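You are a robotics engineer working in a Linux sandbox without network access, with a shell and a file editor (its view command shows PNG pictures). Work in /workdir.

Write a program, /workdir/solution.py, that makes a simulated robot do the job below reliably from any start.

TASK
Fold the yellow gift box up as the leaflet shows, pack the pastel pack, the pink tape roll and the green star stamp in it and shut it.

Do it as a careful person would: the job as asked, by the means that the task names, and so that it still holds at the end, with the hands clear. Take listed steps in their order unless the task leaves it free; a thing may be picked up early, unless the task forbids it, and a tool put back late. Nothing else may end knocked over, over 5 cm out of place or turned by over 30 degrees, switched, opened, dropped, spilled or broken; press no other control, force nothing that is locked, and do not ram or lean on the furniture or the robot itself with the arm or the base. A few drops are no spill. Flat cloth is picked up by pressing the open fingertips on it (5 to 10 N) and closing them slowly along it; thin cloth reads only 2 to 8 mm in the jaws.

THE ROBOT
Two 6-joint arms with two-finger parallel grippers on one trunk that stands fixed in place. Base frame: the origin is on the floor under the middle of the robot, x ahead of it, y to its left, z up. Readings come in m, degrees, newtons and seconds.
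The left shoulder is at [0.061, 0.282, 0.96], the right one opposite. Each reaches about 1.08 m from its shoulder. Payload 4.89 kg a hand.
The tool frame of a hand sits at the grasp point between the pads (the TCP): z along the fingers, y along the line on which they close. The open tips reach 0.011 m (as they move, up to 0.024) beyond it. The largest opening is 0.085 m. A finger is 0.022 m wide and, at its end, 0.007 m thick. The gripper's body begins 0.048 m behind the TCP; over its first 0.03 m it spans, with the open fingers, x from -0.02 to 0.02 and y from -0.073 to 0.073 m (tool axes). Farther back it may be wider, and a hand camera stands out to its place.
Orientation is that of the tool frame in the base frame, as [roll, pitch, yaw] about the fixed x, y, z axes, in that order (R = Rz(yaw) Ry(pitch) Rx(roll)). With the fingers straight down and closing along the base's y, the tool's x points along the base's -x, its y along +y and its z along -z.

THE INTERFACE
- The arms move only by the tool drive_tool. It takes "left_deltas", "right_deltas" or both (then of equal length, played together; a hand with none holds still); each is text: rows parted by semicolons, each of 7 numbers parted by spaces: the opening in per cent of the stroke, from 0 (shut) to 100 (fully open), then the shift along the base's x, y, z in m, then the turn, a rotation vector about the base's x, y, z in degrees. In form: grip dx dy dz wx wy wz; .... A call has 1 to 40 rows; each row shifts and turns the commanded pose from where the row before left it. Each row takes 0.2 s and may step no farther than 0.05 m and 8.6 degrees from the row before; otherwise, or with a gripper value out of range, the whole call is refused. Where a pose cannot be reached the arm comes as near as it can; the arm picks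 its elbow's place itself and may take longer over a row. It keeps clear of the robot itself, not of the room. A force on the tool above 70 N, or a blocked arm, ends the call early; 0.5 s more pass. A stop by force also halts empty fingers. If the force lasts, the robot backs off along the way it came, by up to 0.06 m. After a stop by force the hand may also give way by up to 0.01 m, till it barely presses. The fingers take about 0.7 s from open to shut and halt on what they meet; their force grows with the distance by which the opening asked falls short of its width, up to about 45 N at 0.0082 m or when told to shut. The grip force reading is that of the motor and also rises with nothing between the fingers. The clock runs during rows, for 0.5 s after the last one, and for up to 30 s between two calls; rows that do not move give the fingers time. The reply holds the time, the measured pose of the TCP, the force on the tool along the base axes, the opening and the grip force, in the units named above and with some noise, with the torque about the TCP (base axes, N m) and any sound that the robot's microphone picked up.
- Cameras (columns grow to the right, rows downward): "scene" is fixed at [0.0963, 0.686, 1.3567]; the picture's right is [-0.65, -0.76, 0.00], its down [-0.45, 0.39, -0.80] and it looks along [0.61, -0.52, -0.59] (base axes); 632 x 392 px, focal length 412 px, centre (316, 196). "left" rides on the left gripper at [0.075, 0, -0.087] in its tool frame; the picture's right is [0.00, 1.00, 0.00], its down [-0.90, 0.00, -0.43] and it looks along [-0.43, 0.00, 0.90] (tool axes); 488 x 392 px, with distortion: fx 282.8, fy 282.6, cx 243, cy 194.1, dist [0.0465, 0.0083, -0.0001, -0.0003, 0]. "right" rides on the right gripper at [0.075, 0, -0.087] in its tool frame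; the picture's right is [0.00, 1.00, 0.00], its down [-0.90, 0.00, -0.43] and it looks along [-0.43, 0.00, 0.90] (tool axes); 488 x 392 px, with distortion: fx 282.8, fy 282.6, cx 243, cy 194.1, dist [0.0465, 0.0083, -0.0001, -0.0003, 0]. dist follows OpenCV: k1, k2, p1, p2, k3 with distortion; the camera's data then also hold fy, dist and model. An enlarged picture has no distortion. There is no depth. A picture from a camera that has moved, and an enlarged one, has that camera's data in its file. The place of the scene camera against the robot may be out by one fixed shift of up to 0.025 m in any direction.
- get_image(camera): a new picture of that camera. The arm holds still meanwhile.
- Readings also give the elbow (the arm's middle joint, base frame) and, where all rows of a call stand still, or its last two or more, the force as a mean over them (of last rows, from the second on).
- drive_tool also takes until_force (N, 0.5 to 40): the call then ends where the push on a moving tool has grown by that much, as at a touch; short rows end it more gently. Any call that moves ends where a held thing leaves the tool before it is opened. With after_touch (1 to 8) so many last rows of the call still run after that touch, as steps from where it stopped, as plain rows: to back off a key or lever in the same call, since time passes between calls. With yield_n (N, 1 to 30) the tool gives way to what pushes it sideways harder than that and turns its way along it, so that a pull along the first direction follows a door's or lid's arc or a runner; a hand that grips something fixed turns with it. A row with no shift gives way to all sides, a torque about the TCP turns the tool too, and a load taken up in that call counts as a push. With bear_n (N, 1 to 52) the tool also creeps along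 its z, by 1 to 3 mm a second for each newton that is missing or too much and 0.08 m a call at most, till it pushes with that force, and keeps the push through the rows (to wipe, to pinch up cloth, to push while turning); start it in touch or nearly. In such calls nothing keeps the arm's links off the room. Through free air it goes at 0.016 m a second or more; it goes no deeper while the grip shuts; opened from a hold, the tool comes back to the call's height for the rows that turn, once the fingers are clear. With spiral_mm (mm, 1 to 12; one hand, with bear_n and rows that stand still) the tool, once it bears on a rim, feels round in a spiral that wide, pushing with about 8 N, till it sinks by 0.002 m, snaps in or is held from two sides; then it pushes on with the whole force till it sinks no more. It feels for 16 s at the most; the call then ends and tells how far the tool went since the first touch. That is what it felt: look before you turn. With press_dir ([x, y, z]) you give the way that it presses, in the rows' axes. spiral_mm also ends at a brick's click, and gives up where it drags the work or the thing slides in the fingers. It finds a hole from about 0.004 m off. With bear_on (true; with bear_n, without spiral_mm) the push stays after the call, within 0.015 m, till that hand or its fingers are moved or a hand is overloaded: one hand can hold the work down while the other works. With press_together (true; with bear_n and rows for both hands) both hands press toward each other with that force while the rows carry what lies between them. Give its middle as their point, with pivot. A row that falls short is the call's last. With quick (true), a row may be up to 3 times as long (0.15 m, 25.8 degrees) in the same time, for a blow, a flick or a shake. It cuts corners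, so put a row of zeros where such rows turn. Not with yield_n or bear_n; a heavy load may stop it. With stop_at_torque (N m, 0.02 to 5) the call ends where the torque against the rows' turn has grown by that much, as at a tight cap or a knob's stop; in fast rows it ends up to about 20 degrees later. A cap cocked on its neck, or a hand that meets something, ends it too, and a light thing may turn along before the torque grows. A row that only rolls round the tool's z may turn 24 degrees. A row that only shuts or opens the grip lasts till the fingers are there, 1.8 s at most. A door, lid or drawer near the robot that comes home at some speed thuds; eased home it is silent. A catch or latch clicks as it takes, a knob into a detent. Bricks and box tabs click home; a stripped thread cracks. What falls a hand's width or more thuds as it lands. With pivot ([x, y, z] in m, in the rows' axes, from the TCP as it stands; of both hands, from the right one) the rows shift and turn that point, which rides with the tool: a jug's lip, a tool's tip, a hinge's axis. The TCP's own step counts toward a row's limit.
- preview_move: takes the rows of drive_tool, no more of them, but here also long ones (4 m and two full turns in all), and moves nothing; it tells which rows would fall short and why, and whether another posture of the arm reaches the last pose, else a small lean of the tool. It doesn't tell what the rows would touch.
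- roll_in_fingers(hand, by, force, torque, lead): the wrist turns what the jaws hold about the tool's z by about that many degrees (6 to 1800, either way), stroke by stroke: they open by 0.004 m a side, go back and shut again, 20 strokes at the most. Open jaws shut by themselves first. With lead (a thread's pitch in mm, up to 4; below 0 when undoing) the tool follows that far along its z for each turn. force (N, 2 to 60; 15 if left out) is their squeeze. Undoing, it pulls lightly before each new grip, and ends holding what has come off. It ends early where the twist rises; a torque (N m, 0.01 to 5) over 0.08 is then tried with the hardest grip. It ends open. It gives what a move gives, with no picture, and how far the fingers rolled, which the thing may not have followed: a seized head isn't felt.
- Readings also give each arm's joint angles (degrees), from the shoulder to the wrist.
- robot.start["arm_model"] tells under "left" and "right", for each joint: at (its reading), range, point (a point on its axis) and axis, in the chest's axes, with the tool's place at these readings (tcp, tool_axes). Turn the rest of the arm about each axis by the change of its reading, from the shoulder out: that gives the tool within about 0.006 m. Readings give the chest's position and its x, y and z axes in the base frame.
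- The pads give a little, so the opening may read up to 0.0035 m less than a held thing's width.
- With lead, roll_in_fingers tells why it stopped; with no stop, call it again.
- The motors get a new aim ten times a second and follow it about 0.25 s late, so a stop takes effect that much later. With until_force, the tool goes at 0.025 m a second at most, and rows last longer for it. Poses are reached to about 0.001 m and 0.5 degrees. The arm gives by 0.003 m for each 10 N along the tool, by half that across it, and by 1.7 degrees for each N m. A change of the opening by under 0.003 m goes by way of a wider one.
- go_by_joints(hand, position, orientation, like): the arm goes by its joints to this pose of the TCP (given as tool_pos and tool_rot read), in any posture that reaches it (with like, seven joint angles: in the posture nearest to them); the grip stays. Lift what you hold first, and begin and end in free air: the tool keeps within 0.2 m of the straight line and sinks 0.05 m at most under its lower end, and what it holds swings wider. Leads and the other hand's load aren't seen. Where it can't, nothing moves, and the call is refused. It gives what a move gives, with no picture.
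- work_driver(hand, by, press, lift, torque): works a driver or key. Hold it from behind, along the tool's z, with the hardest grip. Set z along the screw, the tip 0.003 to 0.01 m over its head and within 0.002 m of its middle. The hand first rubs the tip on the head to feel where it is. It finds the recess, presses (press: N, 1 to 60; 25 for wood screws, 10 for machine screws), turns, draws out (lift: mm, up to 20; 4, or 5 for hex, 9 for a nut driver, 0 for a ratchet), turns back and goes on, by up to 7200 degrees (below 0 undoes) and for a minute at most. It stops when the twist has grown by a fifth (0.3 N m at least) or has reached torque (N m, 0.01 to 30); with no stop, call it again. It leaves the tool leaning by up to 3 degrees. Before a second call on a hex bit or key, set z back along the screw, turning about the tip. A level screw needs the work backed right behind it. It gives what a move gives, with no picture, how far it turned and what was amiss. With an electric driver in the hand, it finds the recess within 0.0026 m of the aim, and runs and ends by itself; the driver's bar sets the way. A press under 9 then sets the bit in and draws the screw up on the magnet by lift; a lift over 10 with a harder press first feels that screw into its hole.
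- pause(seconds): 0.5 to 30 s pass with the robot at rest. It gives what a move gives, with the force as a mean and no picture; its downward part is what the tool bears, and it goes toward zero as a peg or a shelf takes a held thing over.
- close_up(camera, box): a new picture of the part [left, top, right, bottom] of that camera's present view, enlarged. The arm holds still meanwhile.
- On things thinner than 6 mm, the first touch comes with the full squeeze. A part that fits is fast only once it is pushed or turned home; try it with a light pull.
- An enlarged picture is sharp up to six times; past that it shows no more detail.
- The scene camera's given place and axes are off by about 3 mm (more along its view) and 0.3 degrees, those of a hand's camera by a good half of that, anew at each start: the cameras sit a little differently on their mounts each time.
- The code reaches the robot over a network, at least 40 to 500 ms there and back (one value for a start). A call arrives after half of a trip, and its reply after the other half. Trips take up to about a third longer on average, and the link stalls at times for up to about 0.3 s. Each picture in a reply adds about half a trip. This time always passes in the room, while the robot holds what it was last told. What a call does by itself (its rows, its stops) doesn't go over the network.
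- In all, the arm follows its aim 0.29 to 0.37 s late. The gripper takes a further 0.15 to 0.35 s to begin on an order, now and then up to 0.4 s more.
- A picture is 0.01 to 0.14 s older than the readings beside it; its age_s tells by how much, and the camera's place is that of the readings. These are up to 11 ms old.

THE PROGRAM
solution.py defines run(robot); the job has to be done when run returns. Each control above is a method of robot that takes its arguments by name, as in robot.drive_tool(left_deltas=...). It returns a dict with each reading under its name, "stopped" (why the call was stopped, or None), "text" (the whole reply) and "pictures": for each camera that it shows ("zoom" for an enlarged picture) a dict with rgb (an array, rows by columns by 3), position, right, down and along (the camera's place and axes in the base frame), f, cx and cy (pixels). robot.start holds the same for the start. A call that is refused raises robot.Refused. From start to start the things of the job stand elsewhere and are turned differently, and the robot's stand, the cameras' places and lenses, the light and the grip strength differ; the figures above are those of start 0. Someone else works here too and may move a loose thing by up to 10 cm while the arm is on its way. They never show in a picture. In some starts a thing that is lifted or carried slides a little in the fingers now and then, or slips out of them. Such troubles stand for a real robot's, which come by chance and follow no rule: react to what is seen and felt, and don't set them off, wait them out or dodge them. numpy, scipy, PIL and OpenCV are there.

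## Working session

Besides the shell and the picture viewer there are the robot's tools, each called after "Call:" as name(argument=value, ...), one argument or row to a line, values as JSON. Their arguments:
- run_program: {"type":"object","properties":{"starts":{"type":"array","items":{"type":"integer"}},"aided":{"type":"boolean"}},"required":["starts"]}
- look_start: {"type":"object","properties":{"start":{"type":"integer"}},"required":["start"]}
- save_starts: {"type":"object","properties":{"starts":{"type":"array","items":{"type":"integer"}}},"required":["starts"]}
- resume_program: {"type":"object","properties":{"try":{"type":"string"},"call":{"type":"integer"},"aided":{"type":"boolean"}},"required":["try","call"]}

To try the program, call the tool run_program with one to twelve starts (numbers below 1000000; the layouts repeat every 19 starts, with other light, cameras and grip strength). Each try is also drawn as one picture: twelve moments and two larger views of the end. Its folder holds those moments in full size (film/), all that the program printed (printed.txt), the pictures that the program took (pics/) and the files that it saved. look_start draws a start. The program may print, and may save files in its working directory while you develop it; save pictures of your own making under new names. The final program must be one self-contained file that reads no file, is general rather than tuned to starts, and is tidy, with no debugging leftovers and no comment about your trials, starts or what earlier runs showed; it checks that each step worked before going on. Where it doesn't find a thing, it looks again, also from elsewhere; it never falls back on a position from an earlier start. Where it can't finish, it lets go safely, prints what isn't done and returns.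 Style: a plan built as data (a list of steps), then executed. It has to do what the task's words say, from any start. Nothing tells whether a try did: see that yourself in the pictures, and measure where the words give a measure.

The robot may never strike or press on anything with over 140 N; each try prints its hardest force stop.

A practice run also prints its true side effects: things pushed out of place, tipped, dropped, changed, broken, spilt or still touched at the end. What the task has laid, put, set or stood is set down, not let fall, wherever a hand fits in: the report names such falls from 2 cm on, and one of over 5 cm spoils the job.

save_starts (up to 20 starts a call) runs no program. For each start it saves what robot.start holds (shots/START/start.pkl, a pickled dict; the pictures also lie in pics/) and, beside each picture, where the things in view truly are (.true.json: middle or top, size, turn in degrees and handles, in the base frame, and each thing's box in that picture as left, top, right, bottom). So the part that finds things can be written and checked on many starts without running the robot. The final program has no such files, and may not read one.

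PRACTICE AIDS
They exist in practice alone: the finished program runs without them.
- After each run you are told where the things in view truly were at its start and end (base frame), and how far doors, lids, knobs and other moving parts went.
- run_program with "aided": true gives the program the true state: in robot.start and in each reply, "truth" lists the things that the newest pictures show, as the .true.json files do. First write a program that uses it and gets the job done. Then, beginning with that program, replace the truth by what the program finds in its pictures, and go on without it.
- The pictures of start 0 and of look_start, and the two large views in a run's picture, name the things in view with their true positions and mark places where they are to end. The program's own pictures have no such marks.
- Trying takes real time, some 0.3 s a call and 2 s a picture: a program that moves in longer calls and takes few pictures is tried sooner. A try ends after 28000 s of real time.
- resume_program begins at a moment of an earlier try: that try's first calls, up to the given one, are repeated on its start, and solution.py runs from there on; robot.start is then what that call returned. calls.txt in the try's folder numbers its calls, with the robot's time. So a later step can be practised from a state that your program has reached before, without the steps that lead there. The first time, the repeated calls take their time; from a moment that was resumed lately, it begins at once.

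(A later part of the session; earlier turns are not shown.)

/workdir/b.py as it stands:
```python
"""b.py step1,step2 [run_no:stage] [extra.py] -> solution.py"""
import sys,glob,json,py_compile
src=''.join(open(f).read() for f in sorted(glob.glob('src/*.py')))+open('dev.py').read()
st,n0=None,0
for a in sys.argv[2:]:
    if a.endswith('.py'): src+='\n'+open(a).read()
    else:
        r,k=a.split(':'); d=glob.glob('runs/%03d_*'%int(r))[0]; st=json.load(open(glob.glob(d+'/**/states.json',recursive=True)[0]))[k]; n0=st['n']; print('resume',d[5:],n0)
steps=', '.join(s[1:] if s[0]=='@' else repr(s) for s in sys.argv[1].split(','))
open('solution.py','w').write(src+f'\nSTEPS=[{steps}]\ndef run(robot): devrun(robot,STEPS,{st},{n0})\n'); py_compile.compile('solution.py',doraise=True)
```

View /workdir/tmp/m.png

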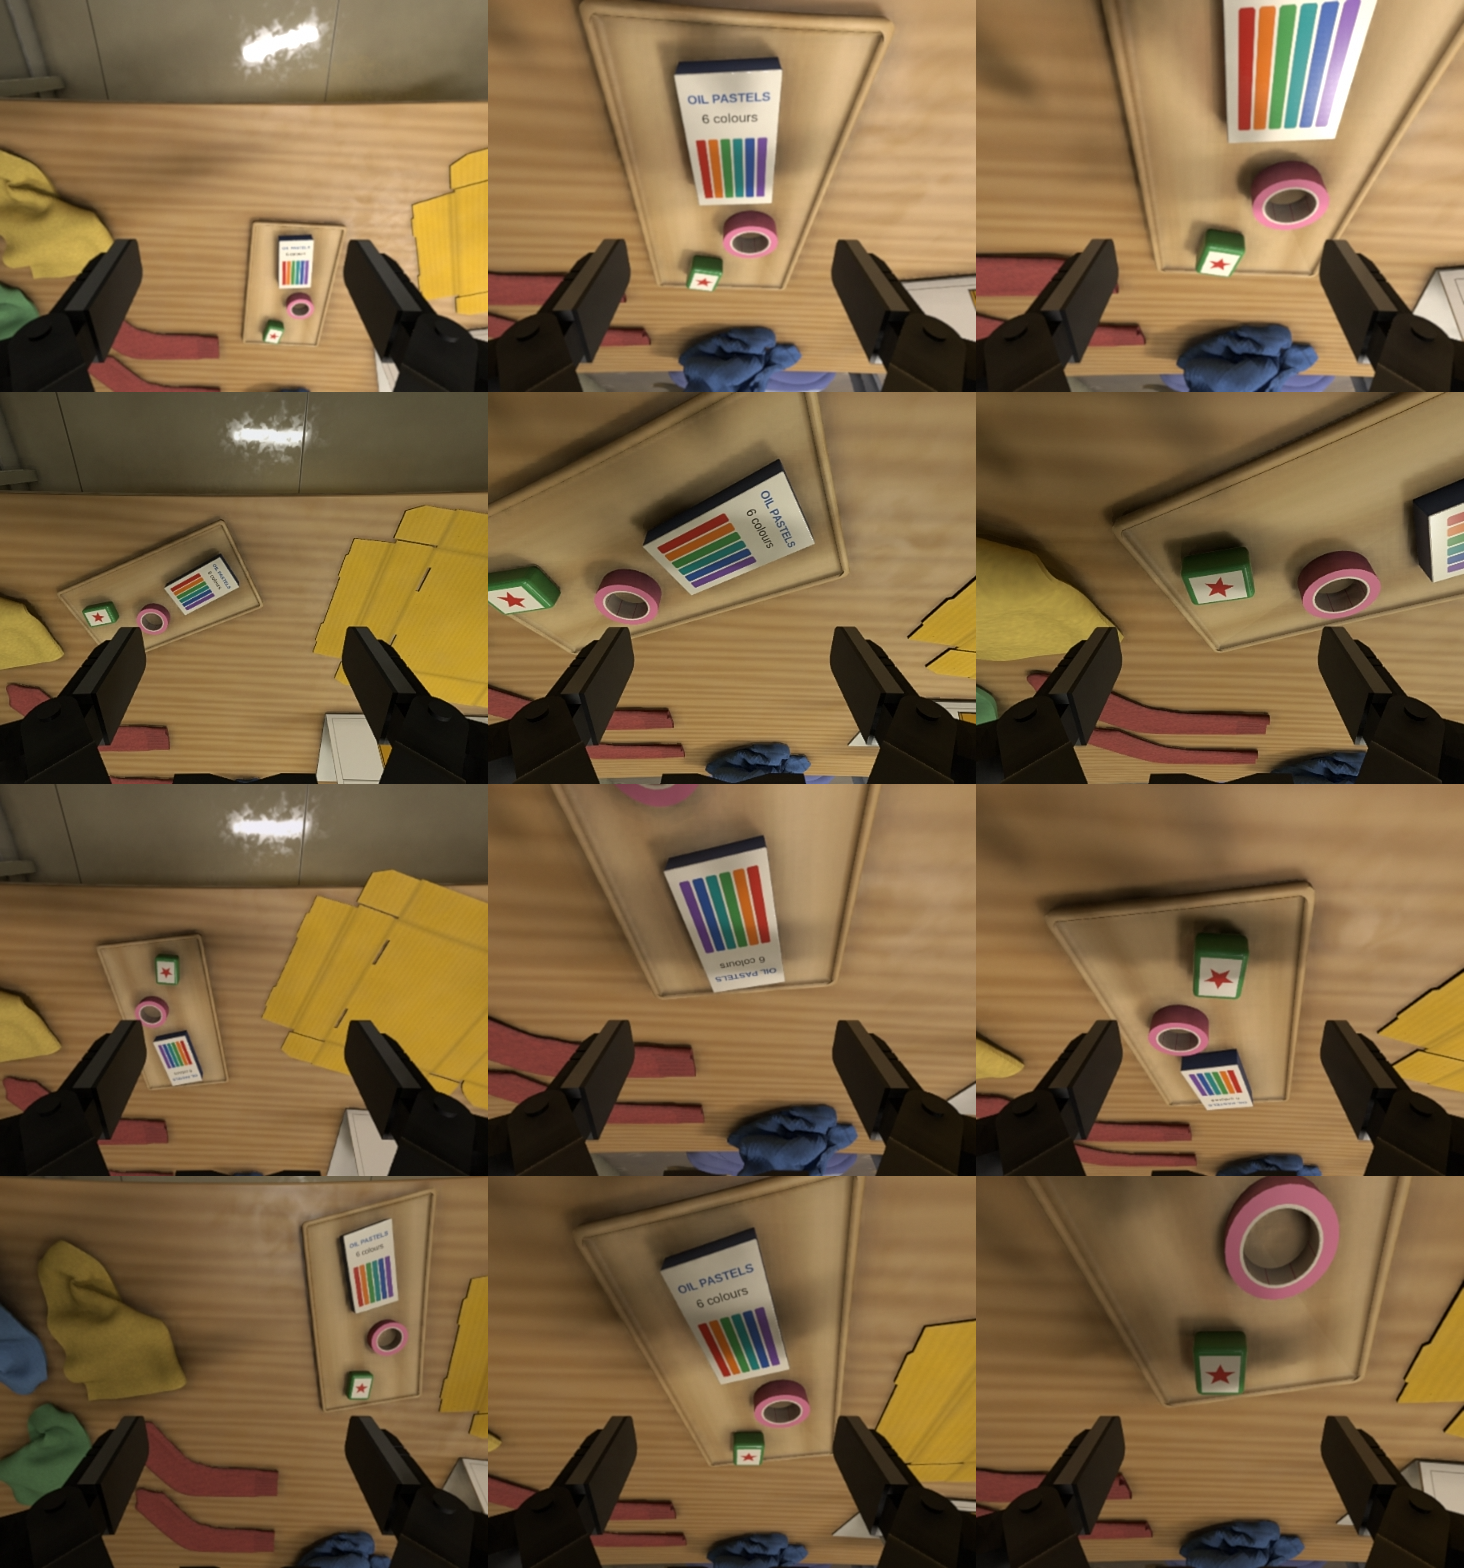

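View /workdir/tmp/n.png

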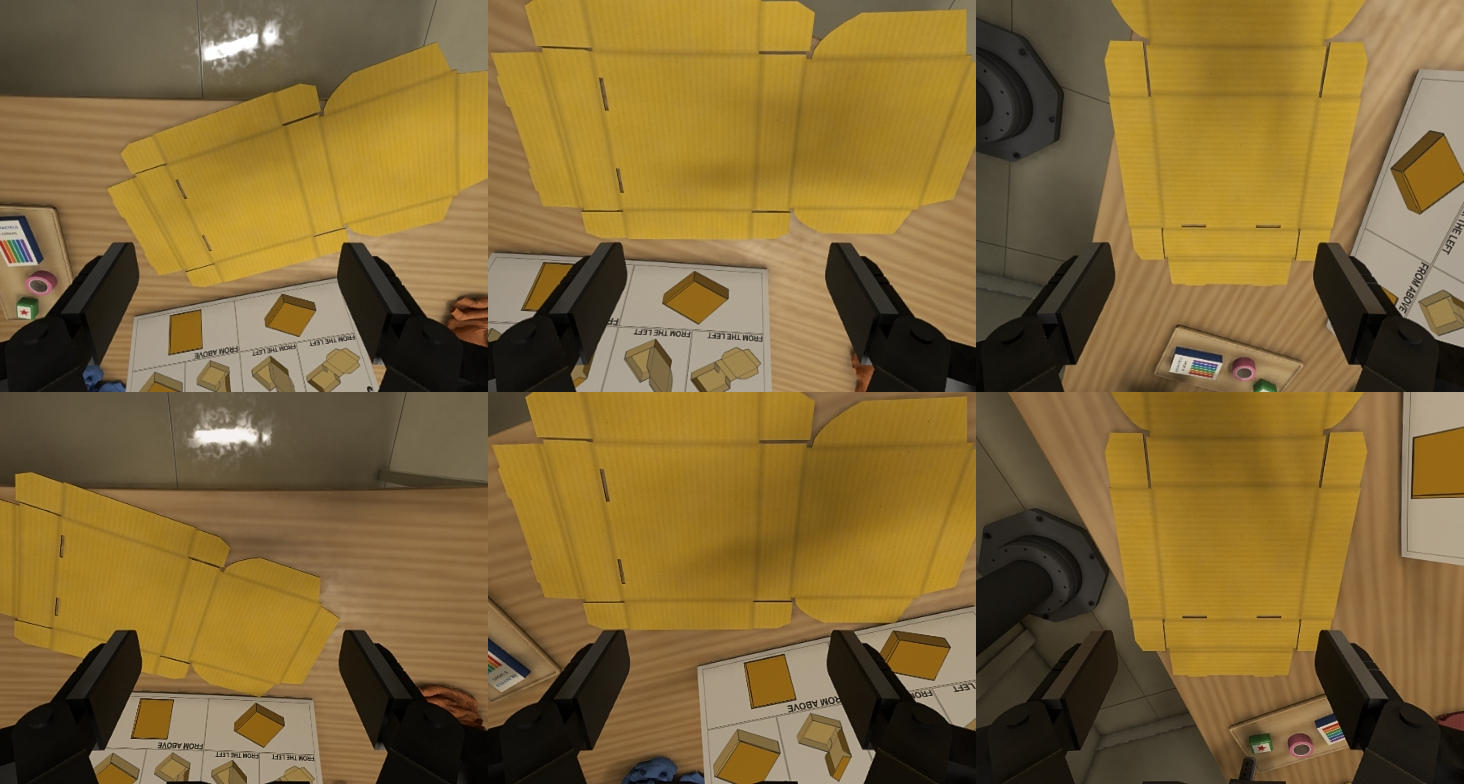

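```bash
cd /workdir && ls && wc -l src/*.py dev.py b.py dry.py
```

```text
__pycache__
b.py
bak
dev.py
dry.py
ex
kin.py
last.sh
lib.py
mk.sh
mont.py
pics
rect.py
runs
shots
solution.py
src
start0
tmp
  168 src/a_core.py
  335 src/d_fold.py
   71 dev.py
   10 b.py
   41 dry.py
  625 total
```

```bash
cd /workdir && cat src/a_core.py
```

```text
"""Fold a roll-end gift box from its flat blank, pack three things in it and shut it.

Lengths are in mm and angles in degrees, except at the robot's interface.
The box frame lies on the table under the middle of the base panel: u runs
across the box (away from the robot), v from the front wall to the lid, z up.
"""
import re
from collections import namedtuple

import cv2
import numpy as np
from scipy.optimize import least_squares
from scipy.spatial.transform import Rotation

HANDS = ("left", "right")


class Trouble(Exception):
    """A step did not have the effect that it should have."""


# ---------------------------------------------------------------- geometry

def vec(*parts):
    return np.array(parts, float)


U, V, UP = vec(1, 0, 0), vec(0, 1, 0), vec(0, 0, 1)


def unit(a):
    return np.asarray(a, float) / np.linalg.norm(a)


def sin(deg):
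    return np.sin(np.radians(deg))


def cos(deg):
    return np.cos(np.radians(deg))


def turn(axis, deg):
    return Rotation.from_rotvec(unit(axis) * np.radians(deg)).as_matrix()


def rotvec(matrix):
    return np.degrees(Rotation.from_matrix(matrix).as_rotvec())


def aim(fingers, camera_side):
    """Tool axes with z along `fingers` and x as near to `camera_side` as can be."""
    z = unit(fingers)
    x = unit(camera_side - z * (camera_side @ z))
    return np.column_stack([x, np.cross(z, x), z])


def leaning(toward, deg):
    """Direction of the fingers when the wrist leans by `deg` toward a level direction."""
    return -UP * cos(deg) - unit(toward) * sin(deg)


def sweep(start, end, step):
    """Values from just after `start` up to `end`, at most `step` apart."""
    return np.linspace(start, end, max(1, int(np.ceil(abs(end - start) / step))) + 1)[1:]


# ---------------------------------------------------------------- the hands

STROKE = 85.0
PAD_HALF_WIDTH, PAD_THICK, FINGER_THICK = 11.0, 6.5, 13.0

# A pose of the TCP, the opening there (None: as it is) and the longest row on the way to it.
Way = namedtuple("Way", "pos rot gap step", defaults=(None, 45.0))


def tip_depth(gap):
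    """How far the fingertips reach beyond the TCP at this opening."""
    return 24 + 57 * (np.sqrt(1 - (gap / 114 - 0.103) ** 2) - 0.9947)


class Frame:
    """A level frame on the table."""

    def __init__(self, origin, yaw):
        self.origin, self.yaw = np.array(origin, float), float(yaw)
        self.axes = turn(UP, yaw)

    def to_base(self, point):
        return self.origin + np.asarray(point, float) @ self.axes.T

    def from_base(self, point):
        return (point - self.origin) @ self.axes

    def way(self, point, rot, gap=0.0, spot=(0, 0), step=45.0):
        """The waypoint that puts a spot (tool x, y) of the fingertips' end on a point of this frame."""
        rot = self.axes @ rot
        return Way(self.to_base(point) - rot @ vec(*spot, tip_depth(gap)), rot, gap, step)


class Arms:
    """Turns waypoints into the rows of drive_tool and keeps track of the commanded poses."""

    def __init__(self, robot):
        self.robot, self.reading = robot, robot.start
        self.command = {hand: Way(*self.pose(hand), self.opening(hand)) for hand in HANDS}

    def pose(self, hand):
        return (1000 * vec(*self.reading[hand + "_tool_pos"]),
                Rotation.from_euler("xyz", self.reading[hand + "_tool_rot"], degrees=True).as_matrix())

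    def opening(self, hand):
        return float(np.clip(1000 * self.reading[hand + "_gripper_width"], 0, STROKE))

    def force(self, hand):
        return vec(*self.reading[hand + "_contact_force"])

    def tip(self, hand, spot=(0, 0)):
        pos, rot = self.pose(hand)
        return pos + rot @ vec(*spot, tip_depth(self.opening(hand)))

    def shifted(self, hand, by=(0, 0, 0), gap=None, step=45.0):
        """The commanded pose, shifted along the base's axes."""
        return Way(self.command[hand].pos + by, self.command[hand].rot, gap, step)

    def _poses(self, hand, ways):
        last, poses = self.command[hand], []
        for way in ways:
            gap = last.gap if way.gap is None else way.gap
            shift, twist = way.pos - last.pos, rotvec(way.rot @ last.rot.T)
            roll = np.linalg.norm(np.cross(twist, last.rot[:, 2])) < 1e-3 and np.linalg.norm(shift) < 1e-3
            count = max(1, int(np.ceil(max(np.linalg.norm(shift) / way.step,
                                           np.linalg.norm(twist) / (22 if roll else 8.3)))))
            for part in np.arange(1, count + 1) / count:
                rot = Rotation.from_rotvec(np.radians(twist * part)).as_matrix() @ last.rot
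                poses.append(Way(last.pos + shift * part, rot, gap))
            last = poses[-1]
        return poses

    def _rows(self, hand, poses):
        chain = [self.command[hand], *poses]
        self.command[hand] = chain[-1]
        return "; ".join("%.1f %.5f %.5f %.5f %.3f %.3f %.3f"
                         % (100 * b.gap / STROKE, *(b.pos - a.pos) / 1000, *rotvec(b.rot @ a.rot.T))
                         for a, b in zip(chain, chain[1:]))

    def move(self, ways, carrying=False, **options):
        """Play the waypoints of one or both hands; tells whether a touch or a lost load ended the move."""
        while any(ways.values()):
            poses = {hand: self._poses(hand, hand_ways) for hand, hand_ways in ways.items() if hand_ways}
            done = min(40, max(map(len, poses.values())))
            rows = {hand + "_deltas": self._rows(hand, (path + path[-1:] * done)[:done]) for hand, path in poses.items()}
            self.reading = self.robot.drive_tool(**rows, **options)
            stopped, fell_short = self.reading["stopped"], "out of reach" in self.reading["text"]
            if stopped or fell_short:
                for hand in poses:
                    self.command[hand] = Way(*self.pose(hand), self.command[hand].gap)
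                if fell_short:
                    raise Trouble("a hand fell short of its pose")
                let_go = "left the tool" in stopped
                if (carrying and let_go) or ("until_force" in options and not let_go):
                    return True
                if not let_go:
                    raise Trouble(stopped)
                row = re.search(r"row (\d+)", self.reading["text"])
                done = int(row.group(1)) - 1 if row else done - 1
            ways = {hand: path[done:] for hand, path in poses.items()}
        return False
```

```bash
cd /workdir && cat src/d_fold.py
```

```text
# ---------------------------------------------------------------- folding

CARD = 2.7
AXIS = CARD / 2
SHOULDERS = {"left": vec(60, 420, 0), "right": vec(60, -420, 0)}
UPRIGHT = aim(-UP, -U)
CLEAR = 110
GIVE = vec(0.3, 0.3, 0.48)
TIP_CORNERS = [vec(a * x, b * y, -back) for a in (-1, 1) for b in (-1, 1) for x, y, back in (
    (PAD_HALF_WIDTH, PAD_THICK, 0), (PAD_HALF_WIDTH, PAD_THICK, 24), (8, FINGER_THICK, 7), (8, FINGER_THICK, 24))]


class Job:
    def __init__(self, robot):
        self.robot, self.arms = robot, Arms(robot)
        self.box = None

    def move(self, options=None, **ways):
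        return self.arms.move(ways, **(options or {}))

    def rise(self, hand, height=CLEAR):
        """The waypoint straight above the hand with its tips at least this high."""
        command = self.arms.command[hand]
        low = self.box.from_base(command.pos + command.rot[:, 2] * tip_depth(command.gap))[2]
        return self.arms.shifted(hand, UP * max(0, height - low))

    def park(self, hand):
        side = 1 if hand == "left" else -1
        return [self.rise(hand), self.box.way((-100, 260 * side, 200), UPRIGHT)]

    def homeward(self, hand, point):
        """The level direction from a point of the box to this arm's shoulder, in the box frame."""
        way = self.box.from_base(SHOULDERS[hand]) - vec(*point, 0)
        return unit(vec(*way[:2], 0))

    def felt(self, hand):
        return self.arms.force(hand) @ self.box.axes

    def nudge(self, hand, by):
        """Shift the hand along the box's axes and let it settle."""
        self.move(**{hand: [self.arms.shifted(hand, self.box.axes @ by, step=6)] * 3})

    def hold(self, hand, point, toward, against=0 * U, lean=30, force=40, **other):
        """Press the card to the table with the shut fingers, braced against a coming push."""
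        rot = aim(leaning(toward, lean), np.cross(UP, toward) * (1 if hand == "right" or toward @ V > 0.9 else -1))
        spot = (0, -PAD_THICK * np.sign(rot[2, 1]))
        at = lambda z, step, aside=0: self.box.way(vec(*point, z) + aside, rot, spot=spot, step=step)
        aside = self.homeward(hand, point) * 0.085 * force - against * GIVE
        self.move(**{hand: [self.rise(hand), at(CLEAR, 45), at(14, 45), at(0, 5)] + [at(CARD - force * GIVE[2], 6, aside)] * 3}, **other)
        self.firm(hand, UP * force + against)

    def firm(self, hand, force):
        """Make the table push on the holding hand with this force."""
        for _ in range(3):
            missing = force - self.felt(hand)
            if not np.linalg.norm(missing) > 5:
                break
            self.nudge(hand, -missing * GIVE)

    def crank(self, hand, hinge, out, length, rot, spot, force=14, to=40, dwell=0, shorten=0):
        """Lift a flat flap: the fingertip presses on its edge and carries it round by friction.

        It ends on the table again, just outside the edge, which the crease now keeps in the air.
        """
        at = lambda radius, z, step: self.box.way(hinge + out * radius + UP * z, rot, spot=spot, step=step)
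        radius = length - force * GIVE[0] - 2
        self.move(**{hand: [self.rise(hand), at(length + 7, CLEAR, 45), at(length + 7, 10, 45), at(length + 7, -2.5, 5),
                            at(length + 7, -2.5, 5)] + [at(radius, -2.5, 4)] * 3})
        for _ in range(4):
            missing = force - self.felt(hand) @ out
            if not missing > 1.5:
                break
            radius -= missing * GIVE[0] + 1
            self.move(**{hand: [at(radius, -2.5, 4)] * 3})
        moved = (self.box.from_base(self.arms.tip(hand, spot)) - hinge) @ out - length
        self.box = Frame(self.box.to_base(out * moved), self.box.yaw)
        radius -= moved
        arc = lambda radius, angle: at(radius * cos(angle), AXIS + radius * sin(angle), 45)
        self.move(**{hand: [arc(radius - shorten * angle / to, angle) for angle in [*sweep(0, to, 300 / length), *[to] * int(2 + dwell / 0.2)]]})
        self.peek('top', hand)
        self.move(**{hand: [arc(length + 8, to + 2), arc(length + 14, to / 2), at(length + 8, 2, 45)]})

    def over(self, hinge, out, length, rot, spot, peak, start=11, margin=9):
        """Take a flap whose edge is off the table up and over to `peak` degrees."""
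        ways = []
        for angle in [start, *sweep(start, peak, 400 / length)]:
            along, outside = out * cos(angle) + UP * sin(angle), out * sin(angle) - UP * cos(angle)
            point = hinge + UP * AXIS + outside * AXIS
            if angle < 90:
                point = point + along * length - UP * margin - out * np.interp(angle, (35, 80), (6, 0))
            else:
                point = point + along * (length - margin)
            ways.append(self.box.way(point, rot, spot=spot, step=45 if ways else 5))
        return ways

    def dwell(self, hand, seconds):
        return [self.arms.shifted(hand)] * int(seconds / 0.2)

    def fold_flap(self, hand, hinge, out, length, peak, aside=0, dwell=6, **cranking):
        """Raise a flat flap and bend it over so far that it stays upright."""
        rot = aim(-UP, -U if abs(out @ U) > 0.5 else out)
        spot = (-PAD_HALF_WIDTH * np.sign(out @ rot[:, 0]), 0)
        self.crank(hand, hinge, out, length, rot, spot, **cranking)
        self.peek('cranked', hand)
        hinge = hinge + aside
        self.move(**{hand: [self.box.way(hinge + out * (length + 8) + UP * 2, rot, spot=spot)] + self.over(hinge, out, length, rot, spot, peak)})
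        self.robot.pause(seconds=dwell)
        self.peek('peak', hand)
        back = self.over(hinge, out, length, rot, spot, peak * 0.5, start=peak)[1:]
        self.move(**{hand: back + [back[-1]._replace(pos=back[-1].pos + self.box.axes @ out * 8)]})
        self.move(**{hand: [self.rise(hand)]})
        self.peek('done', hand)

    def near_side(self):
        self.hold("right", (15, -45), self.box.axes.T @ vec(-0.5, -0.87, 0), U * 7, left=[self.rise("left"), self.box.way((-170, 60, CLEAR), UPRIGHT)])
        self.fold_flap("left", vec(-101.5, 25, 0), -U, 51, 158, V * 45)

    def shift_box(self, hand, grip, rot, thick, target):
        """Pinch a standing wall at `grip` and slide the box to the frame `target`."""
        self.move(**{hand: [self.rise(hand), self.box.way(grip + UP * 80, rot, 40), self.box.way(grip, rot, 40, step=25)]})
        self.move(**{hand: [self.arms.shifted(hand, gap=0)]})
        away = Frame(self.box.origin + self.box.axes @ V * 25, self.box.yaw)
        self.move(**{hand: [away.way(grip, rot, 0, step=15), target.way(grip, rot, 0, step=15)]})
        self.box = target
        self.move(**{hand: [self.arms.shifted(hand, gap=30)]})

    def draw_near(self):
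        x, y, z = self.box.origin
        self.home = self.box
        self.move(right=[self.rise("right"), self.box.way((-40, -120, CLEAR), self.box.axes.T @ self.arms.command["right"].rot)])
        target = Frame((min(x - 45, 715), max(y + 40, 180), z), 0)
        self.shift_box("left", vec(-102, 30, 22), aim(-UP, V), CARD, target)
        self.move(left=[self.rise("left")])
        self.locate()

    def far_side(self):
        self.move(left=[self.rise("left"), self.box.way((170, 60, CLEAR), UPRIGHT)])
        self.hold("right", (-20, -45), self.homeward("right", (-20, -45)), U * -7)
        self.fold_flap("left", vec(101.5, 0, 0), U, 51, 158, V * 65)

    def fold_ear(self, hand, side, end, rot, peak):
        """Swing an ear in round its upright crease. side: -1 near, 1 far; end: -1 front, 1 back."""
        hinge, ways = vec(102.5 * side, 93.5 * end, 0), []
        for angle in [-52, *sweep(-52, peak, 14)]:
            along = V * end * cos(angle) - U * side * sin(angle)
            outside = U * side * cos(angle) + V * end * sin(angle)
            ways.append(self.against(hinge + along * 38 + UP * np.interp(angle, (-20, 90, 130), (16, 30, 20)), outside, rot))
        above = lambda way: way._replace(pos=way.pos + UP * 60)
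        self.move(**{hand: [self.rise(hand, 82), above(ways[0])] + ways + ways[-1:] * 18})
        self.peek('ear peak', hand)
        self.move(**{hand: ways[-2:-8:-1] + [above(ways[-7])]})
        self.peek('ear', hand)

    def back_ears(self):
        self.firm("right", UP * 18)
        for side in (1, -1):
            self.fold_ear("left", side, 1, UPRIGHT, 146)

    def front_ears(self):
        self.move(right=[self.rise("right"), self.box.way((-60, -160, CLEAR), aim(leaning(-U, 20), -U))], left=[self.rise("left")])
        self.hold("left", (0, 65), V, force=18)
        for side in (-1, 1):
            toward = self.homeward("right", (100 * side, -100))
            rot = aim(leaning(toward, 25 if side > 0 else 10), toward)
            self.fold_ear("right", side, -1, rot, 142)
            at = lambda u, z, step=45: self.against(vec(u * side, -60, z), U * side, rot, step)
            self.move(right=[self.rise("right", 80), at(118, 80), at(118, 38), at(99, 38, 5), at(99, 38), at(99, 38), at(112, 38, 5), at(112, 80)])
            self.peek('pushed', 'right')

    def front_wall(self):
        self.firm("left", UP * 38 - V * 7)
        self.crank("right", vec(0, -147.5, 0), -V, 56.5, aim(-UP, -V), (-PAD_HALF_WIDTH, 0), to=45, dwell=1)
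        self.peek('cranked', 'right')

    def against(self, point, outside, rot, step=45):
        """The waypoint at which the shut fingers, with their end over `point`, touch a panel's outer face."""
        reach = max(-(rot @ corner) @ outside for corner in TIP_CORNERS)
        return self.box.way(point + outside * (AXIS + reach), rot, step=step)

    def crease_top(self):
        rot = aim(leaning(-U, 20), -U)
        ways = []
        for v, z, step in ((-226, 4, 45), (-208, 4, 6), (-202, 16, 6), (-190, 36, 8), (-165, 64, 12), (-140, 80, 12), (-118, 86, 12)):
            ways.append(self.box.way(vec(0, v, z), rot, step=step))
        self.move(right=ways)
        self.peek('upright', 'right')
        ways = []
        for angle in sweep(0, 112, 8):
            wall = np.interp(angle, (30, 80), (93, 87))
            along, outside = UP * cos(angle) + V * sin(angle), UP * sin(angle) - V * cos(angle)
            hinge = vec(0, -96.5 - 51 * cos(wall), AXIS + 51 * sin(wall) + np.interp(angle, (90, 112), (0, 2.5)))
            ways.append(self.against(hinge + along * 42, outside, turn(U, min(angle / 4, 15)) @ rot))
        self.move(right=ways)
        self.robot.pause(seconds=4)
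        self.peek('creased', 'right')
        self.move(right=[self.arms.shifted("right", self.box.axes @ vec(0, -30, 45), step=15), self.arms.shifted("right", self.box.axes @ vec(0, -80, 70))])
        self.peek('free', 'right')

    def straddle(self, outer, tilt, gap, step=45):
        """The waypoint of the right hand, open across the front wall, with its outer fingertip at (v, z)."""
        return self.box.way(vec(0, *outer), turn(U, tilt) @ aim(leaning(-U, 20), -U), gap, (PAD_HALF_WIDTH, -gap / 2), step)

    def roll_over(self):
        wall = -98.5
        self.move(right=[self.straddle((-185, 100), 50, 85)] * 3 + [self.straddle((-145, 45), 50, 85, 20), self.straddle((-135, 36), 50, 85, 10), self.straddle((wall, 45), 50, 85, 8)])
        self.move(right=[self.straddle((wall, z), tilt, gap, 4) for z, tilt, gap in (
            (45, 50, 46), (44, 30, 46), (38, 12, 46), (26, 8, 42), (18, 0, 36), (12, -6, 32)) for _ in range(2)])
        self.peek('rolled', 'right')
        for tilt in (-4, 9, -5, 9, -5, 9, -5):
            gap = np.clip(self.arms.opening("right") - 6, 10, 24)
            self.move(right=[self.straddle((wall + 0.5, 12), tilt, gap, 4)._replace(gap=0)] * 6)
            if tilt < 0 and not self.arms.opening("right") > 11.5:
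                break
        self.move(right=[self.straddle((wall + 0.5, 11), -12, 10, 4)._replace(gap=0)] * 3)
        self.peek('pinched', 'right')
        self.move(right=[self.arms.shifted("right", gap=30)] * 3)

    def press_tabs(self):
        at = lambda z, step=45: self.box.way(vec(0, -88.5, z), aim(leaning(-U, 10), -U), step=step)
        self.move(right=[self.rise("right", 75), at(75), at(75), at(75), at(60), at(43, 3), at(43), at(43), at(75)])
        self.peek('pressed', 'right')

    def grip_front(self):
        at = lambda z, gap: self.box.way(vec(0, -93, z), aim(leaning(-U, 20), -U), gap, step=20)
        self.move(right=[at(75, 35), at(75, 35), at(18, 35), at(18, 12)._replace(gap=0), at(18, 12)._replace(gap=0)], left=[self.rise("left", 90)])
        self.move(right=[self.arms.shifted("right")])

    def back_wall(self):
        lean = lambda deg: aim(leaning(V, deg), -U)
        polar = lambda radius, angle: vec(0, 96.5 + radius * cos(angle), AXIS + radius * sin(angle))
        level = self.arms.command["right"]
        edge, tilt = self.box.to_base(vec(0, -98, 0)), turn(self.box.axes @ U, 9)
        tilted = Way(edge + tilt @ (level.pos - edge), tilt @ level.rot, 0, 3)
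        self.move(left=[self.box.way((0, 410, 120), lean(55)), self.box.way((0, 410, 16), lean(55))], right=[tilted])
        self.move(left=[self.box.way((0, 356, 16), lean(55), step=15)])
        self.move(right=[level._replace(step=3)])
        ways = [self.box.way(polar(np.interp(angle, (10, 100), (258, 240)), angle), lean(np.interp(angle, (40, 100), (55, 35))), step=30)
                for angle in sweep(4, 104, 7)]
        self.move(left=ways + ways[-1:] * 20)
        self.peek('top', 'scene')
        self.move(left=ways[:8:-1] + [self.box.way(polar(310, 68), lean(40), step=15)])
        self.peek('rest')

    def lid_frame(self, wall, lid):
        """The lid's hinge, the direction along the lid and the normal of its inner face."""
        slope = wall + lid
        return (vec(0, 96.5 + 51 * cos(wall), AXIS + 51 * sin(wall)),
                V * cos(slope) + UP * sin(slope), UP * cos(slope) - V * sin(slope))

    def wing_way(self, side, angle, outward, off, gap, height=146, tilt=0.15, step=45):
        """The hand along a wing's crease, rolled by `angle`, its fingertips `outward` and `off` the rolled plane."""
        hinge, along, inward = self.lid_frame(33, 4)
        out, normal = U * side * cos(angle) + inward * sin(angle), inward * cos(angle) - U * side * sin(angle)
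        point = hinge + U * side * 97 + along * height + out * (outward + tilt * (height - 146)) + normal * off
        return self.box.way(point, aim(-along - tilt * out, -side * out), gap, step=step)

    def fold_wing(self, side):
        at = lambda *where, **how: self.wing_way(side, *where, **how)
        shut = lambda angle: at(angle, 26, 0, 3, 148)._replace(gap=0)
        self.move(left=[self.rise("left", 230), at(0, 26, 60, 85, 200), at(0, 26, 0, 85, 185)])
        self.move(left=[at(0, 26, 0, 85, 148, step=15), shut(0)])
        self.move(left=[shut(0)])
        self.move(left=[shut(angle) for angle in sweep(0, 128, 8)] + [shut(128)] * 4 + [shut(angle) for angle in sweep(128, 72, 8)])
        self.move(left=[at(72, 26, 0, 30, 148)] * 3 + [at(72, 60, 0, 30, 152), at(0, 46, 9, 36, 150, 0.25)])
        self.peek('rolled')
        self.move(left=[at(0, 46, 9, 36, 144, 0.25), at(0, -8, 9, 36, 144, 0.25, step=8)])
        self.peek('wiped')
        self.move(left=[at(0, -8, 4, 9, 144, 0.25, step=2)] * 4)
        self.robot.pause(seconds=4)
        self.peek('squeezed')
        self.move(left=[at(0, -8, 9, 36, 144, 0.25, step=2)] * 3 + [at(0, 35, 9, 36, 144, 0.25, step=15), at(0, 35, 70, 36, 150, 0.25)])
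        self.peek('free')

    def wings(self):
        self.move(right=[self.arms.shifted("right", gap=30)] * 3 + [self.rise("right", 90)])
        self.hold("right", (-10, -20), self.homeward("right", (-10, -20)), lean=20)
        self.fold_wing(-1)
        self.fold_wing(1)

    def tuck_flap(self, peak=135):
        def at(angle, gap, depth=14, step=45, wall=None):
            hinge, along, inward = self.lid_frame(wall or np.interp(angle, (40, 135), (33, 18)), 3)
            out = along * cos(angle) + inward * sin(angle)
            return self.box.way(hinge + along * 182.7 + out * depth, aim(-out, -U), gap, step=step)

        self.move(left=[at(0, 85, 90), at(0, 85, 60)])
        self.move(left=[at(0, 85, 12, 15), at(0, 3, 12)._replace(gap=0)])
        self.move(left=[at(0, 3, 12)._replace(gap=0)])
        self.peek('gripped')
        self.move(left=[at(angle, 3, 12)._replace(gap=0) for angle in sweep(0, peak, 8)])
        self.robot.pause(seconds=4)
        self.peek('peak')
        self.move(left=[at(angle, 3, 12, wall=np.interp(angle, (0.6 * peak, peak), (36, 18)))._replace(gap=0) for angle in sweep(peak, 0.6 * peak, 8)])
        self.move(left=[at(0.6 * peak, 25, 12, wall=36)] * 3 + [at(0.6 * peak, 25, 90, wall=36)])
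        self.peek('free')

    def on_wall_top(self, lean, z, step=45, aside=0):
        return self.box.way(vec(0, -97.5 + aside, 53.7 + z), aim(leaning(-V, lean), -V), step=step)

    def hold_top(self):
        self.move(right=[self.rise("right", 90), self.on_wall_top(30, 40), self.on_wall_top(30, 40), self.on_wall_top(30, 8), self.on_wall_top(30, -14, 3, -1)] + [self.on_wall_top(30, -14, 3, -1)] * 2)
        self.peek('held', 'right')

    def on_lid(self, wall, lid, reach=140, lean=None, step=25, off=0):
        hinge, along, inward = self.lid_frame(wall, lid)
        lean = np.interp(wall + lid, (60, 110, 170), (55, 42, 40))
        return self.against(hinge + along * reach - inward * off, -inward, aim(leaning(V, lean), -U), step)

    def lower_lid(self):
        behind = lambda v, z, step=45: self.box.way((0, v, z), aim(leaning(V, 55), -U), step=step)
        self.move(left=[behind(380, 220), behind(380, 28), behind(290, 28, 25)])
        self.move(left=[self.on_lid(wall, np.interp(wall, (20, 92), (0, 10)), np.interp(wall, (20, 92), (152, 172))) for wall in sweep(13, 92, 7)])
        self.peek('up', 'right')
        self.move(left=[self.on_lid(92, 10, 65)])
        self.peek('low', 'right')
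        for lids in ((20, 30), (40, 50), (60,), (69,)):
            self.move(left=[self.on_lid(92, lid, np.interp(lid, (10, 30, 50, 69), (65, 70, 78, 85)), step=10) for lid in lids])
            self.peek('lid %d' % lids[-1], 'right')

    def tuck(self):
        self.move(right=[self.on_wall_top(lean, -14, 3, -1) for lean in (24, 18, 12, 6, 0)])
        self.peek('upright', 'right')
        for lid in (75, 80, 85):
            self.move(left=[self.on_lid(92, lid, 85, step=5)])
            self.peek('lid %d' % lid, 'right')

    def press_shut(self):
        self.move(left=[self.on_lid(92, 94, 85, step=4)] * 12)
        self.peek('pressed', 'right')
        self.move(right=[self.rise("right")], left=[self.rise("left")])
        self.peek('free')
        self.robot.pause(seconds=5)
        self.peek('free')
```

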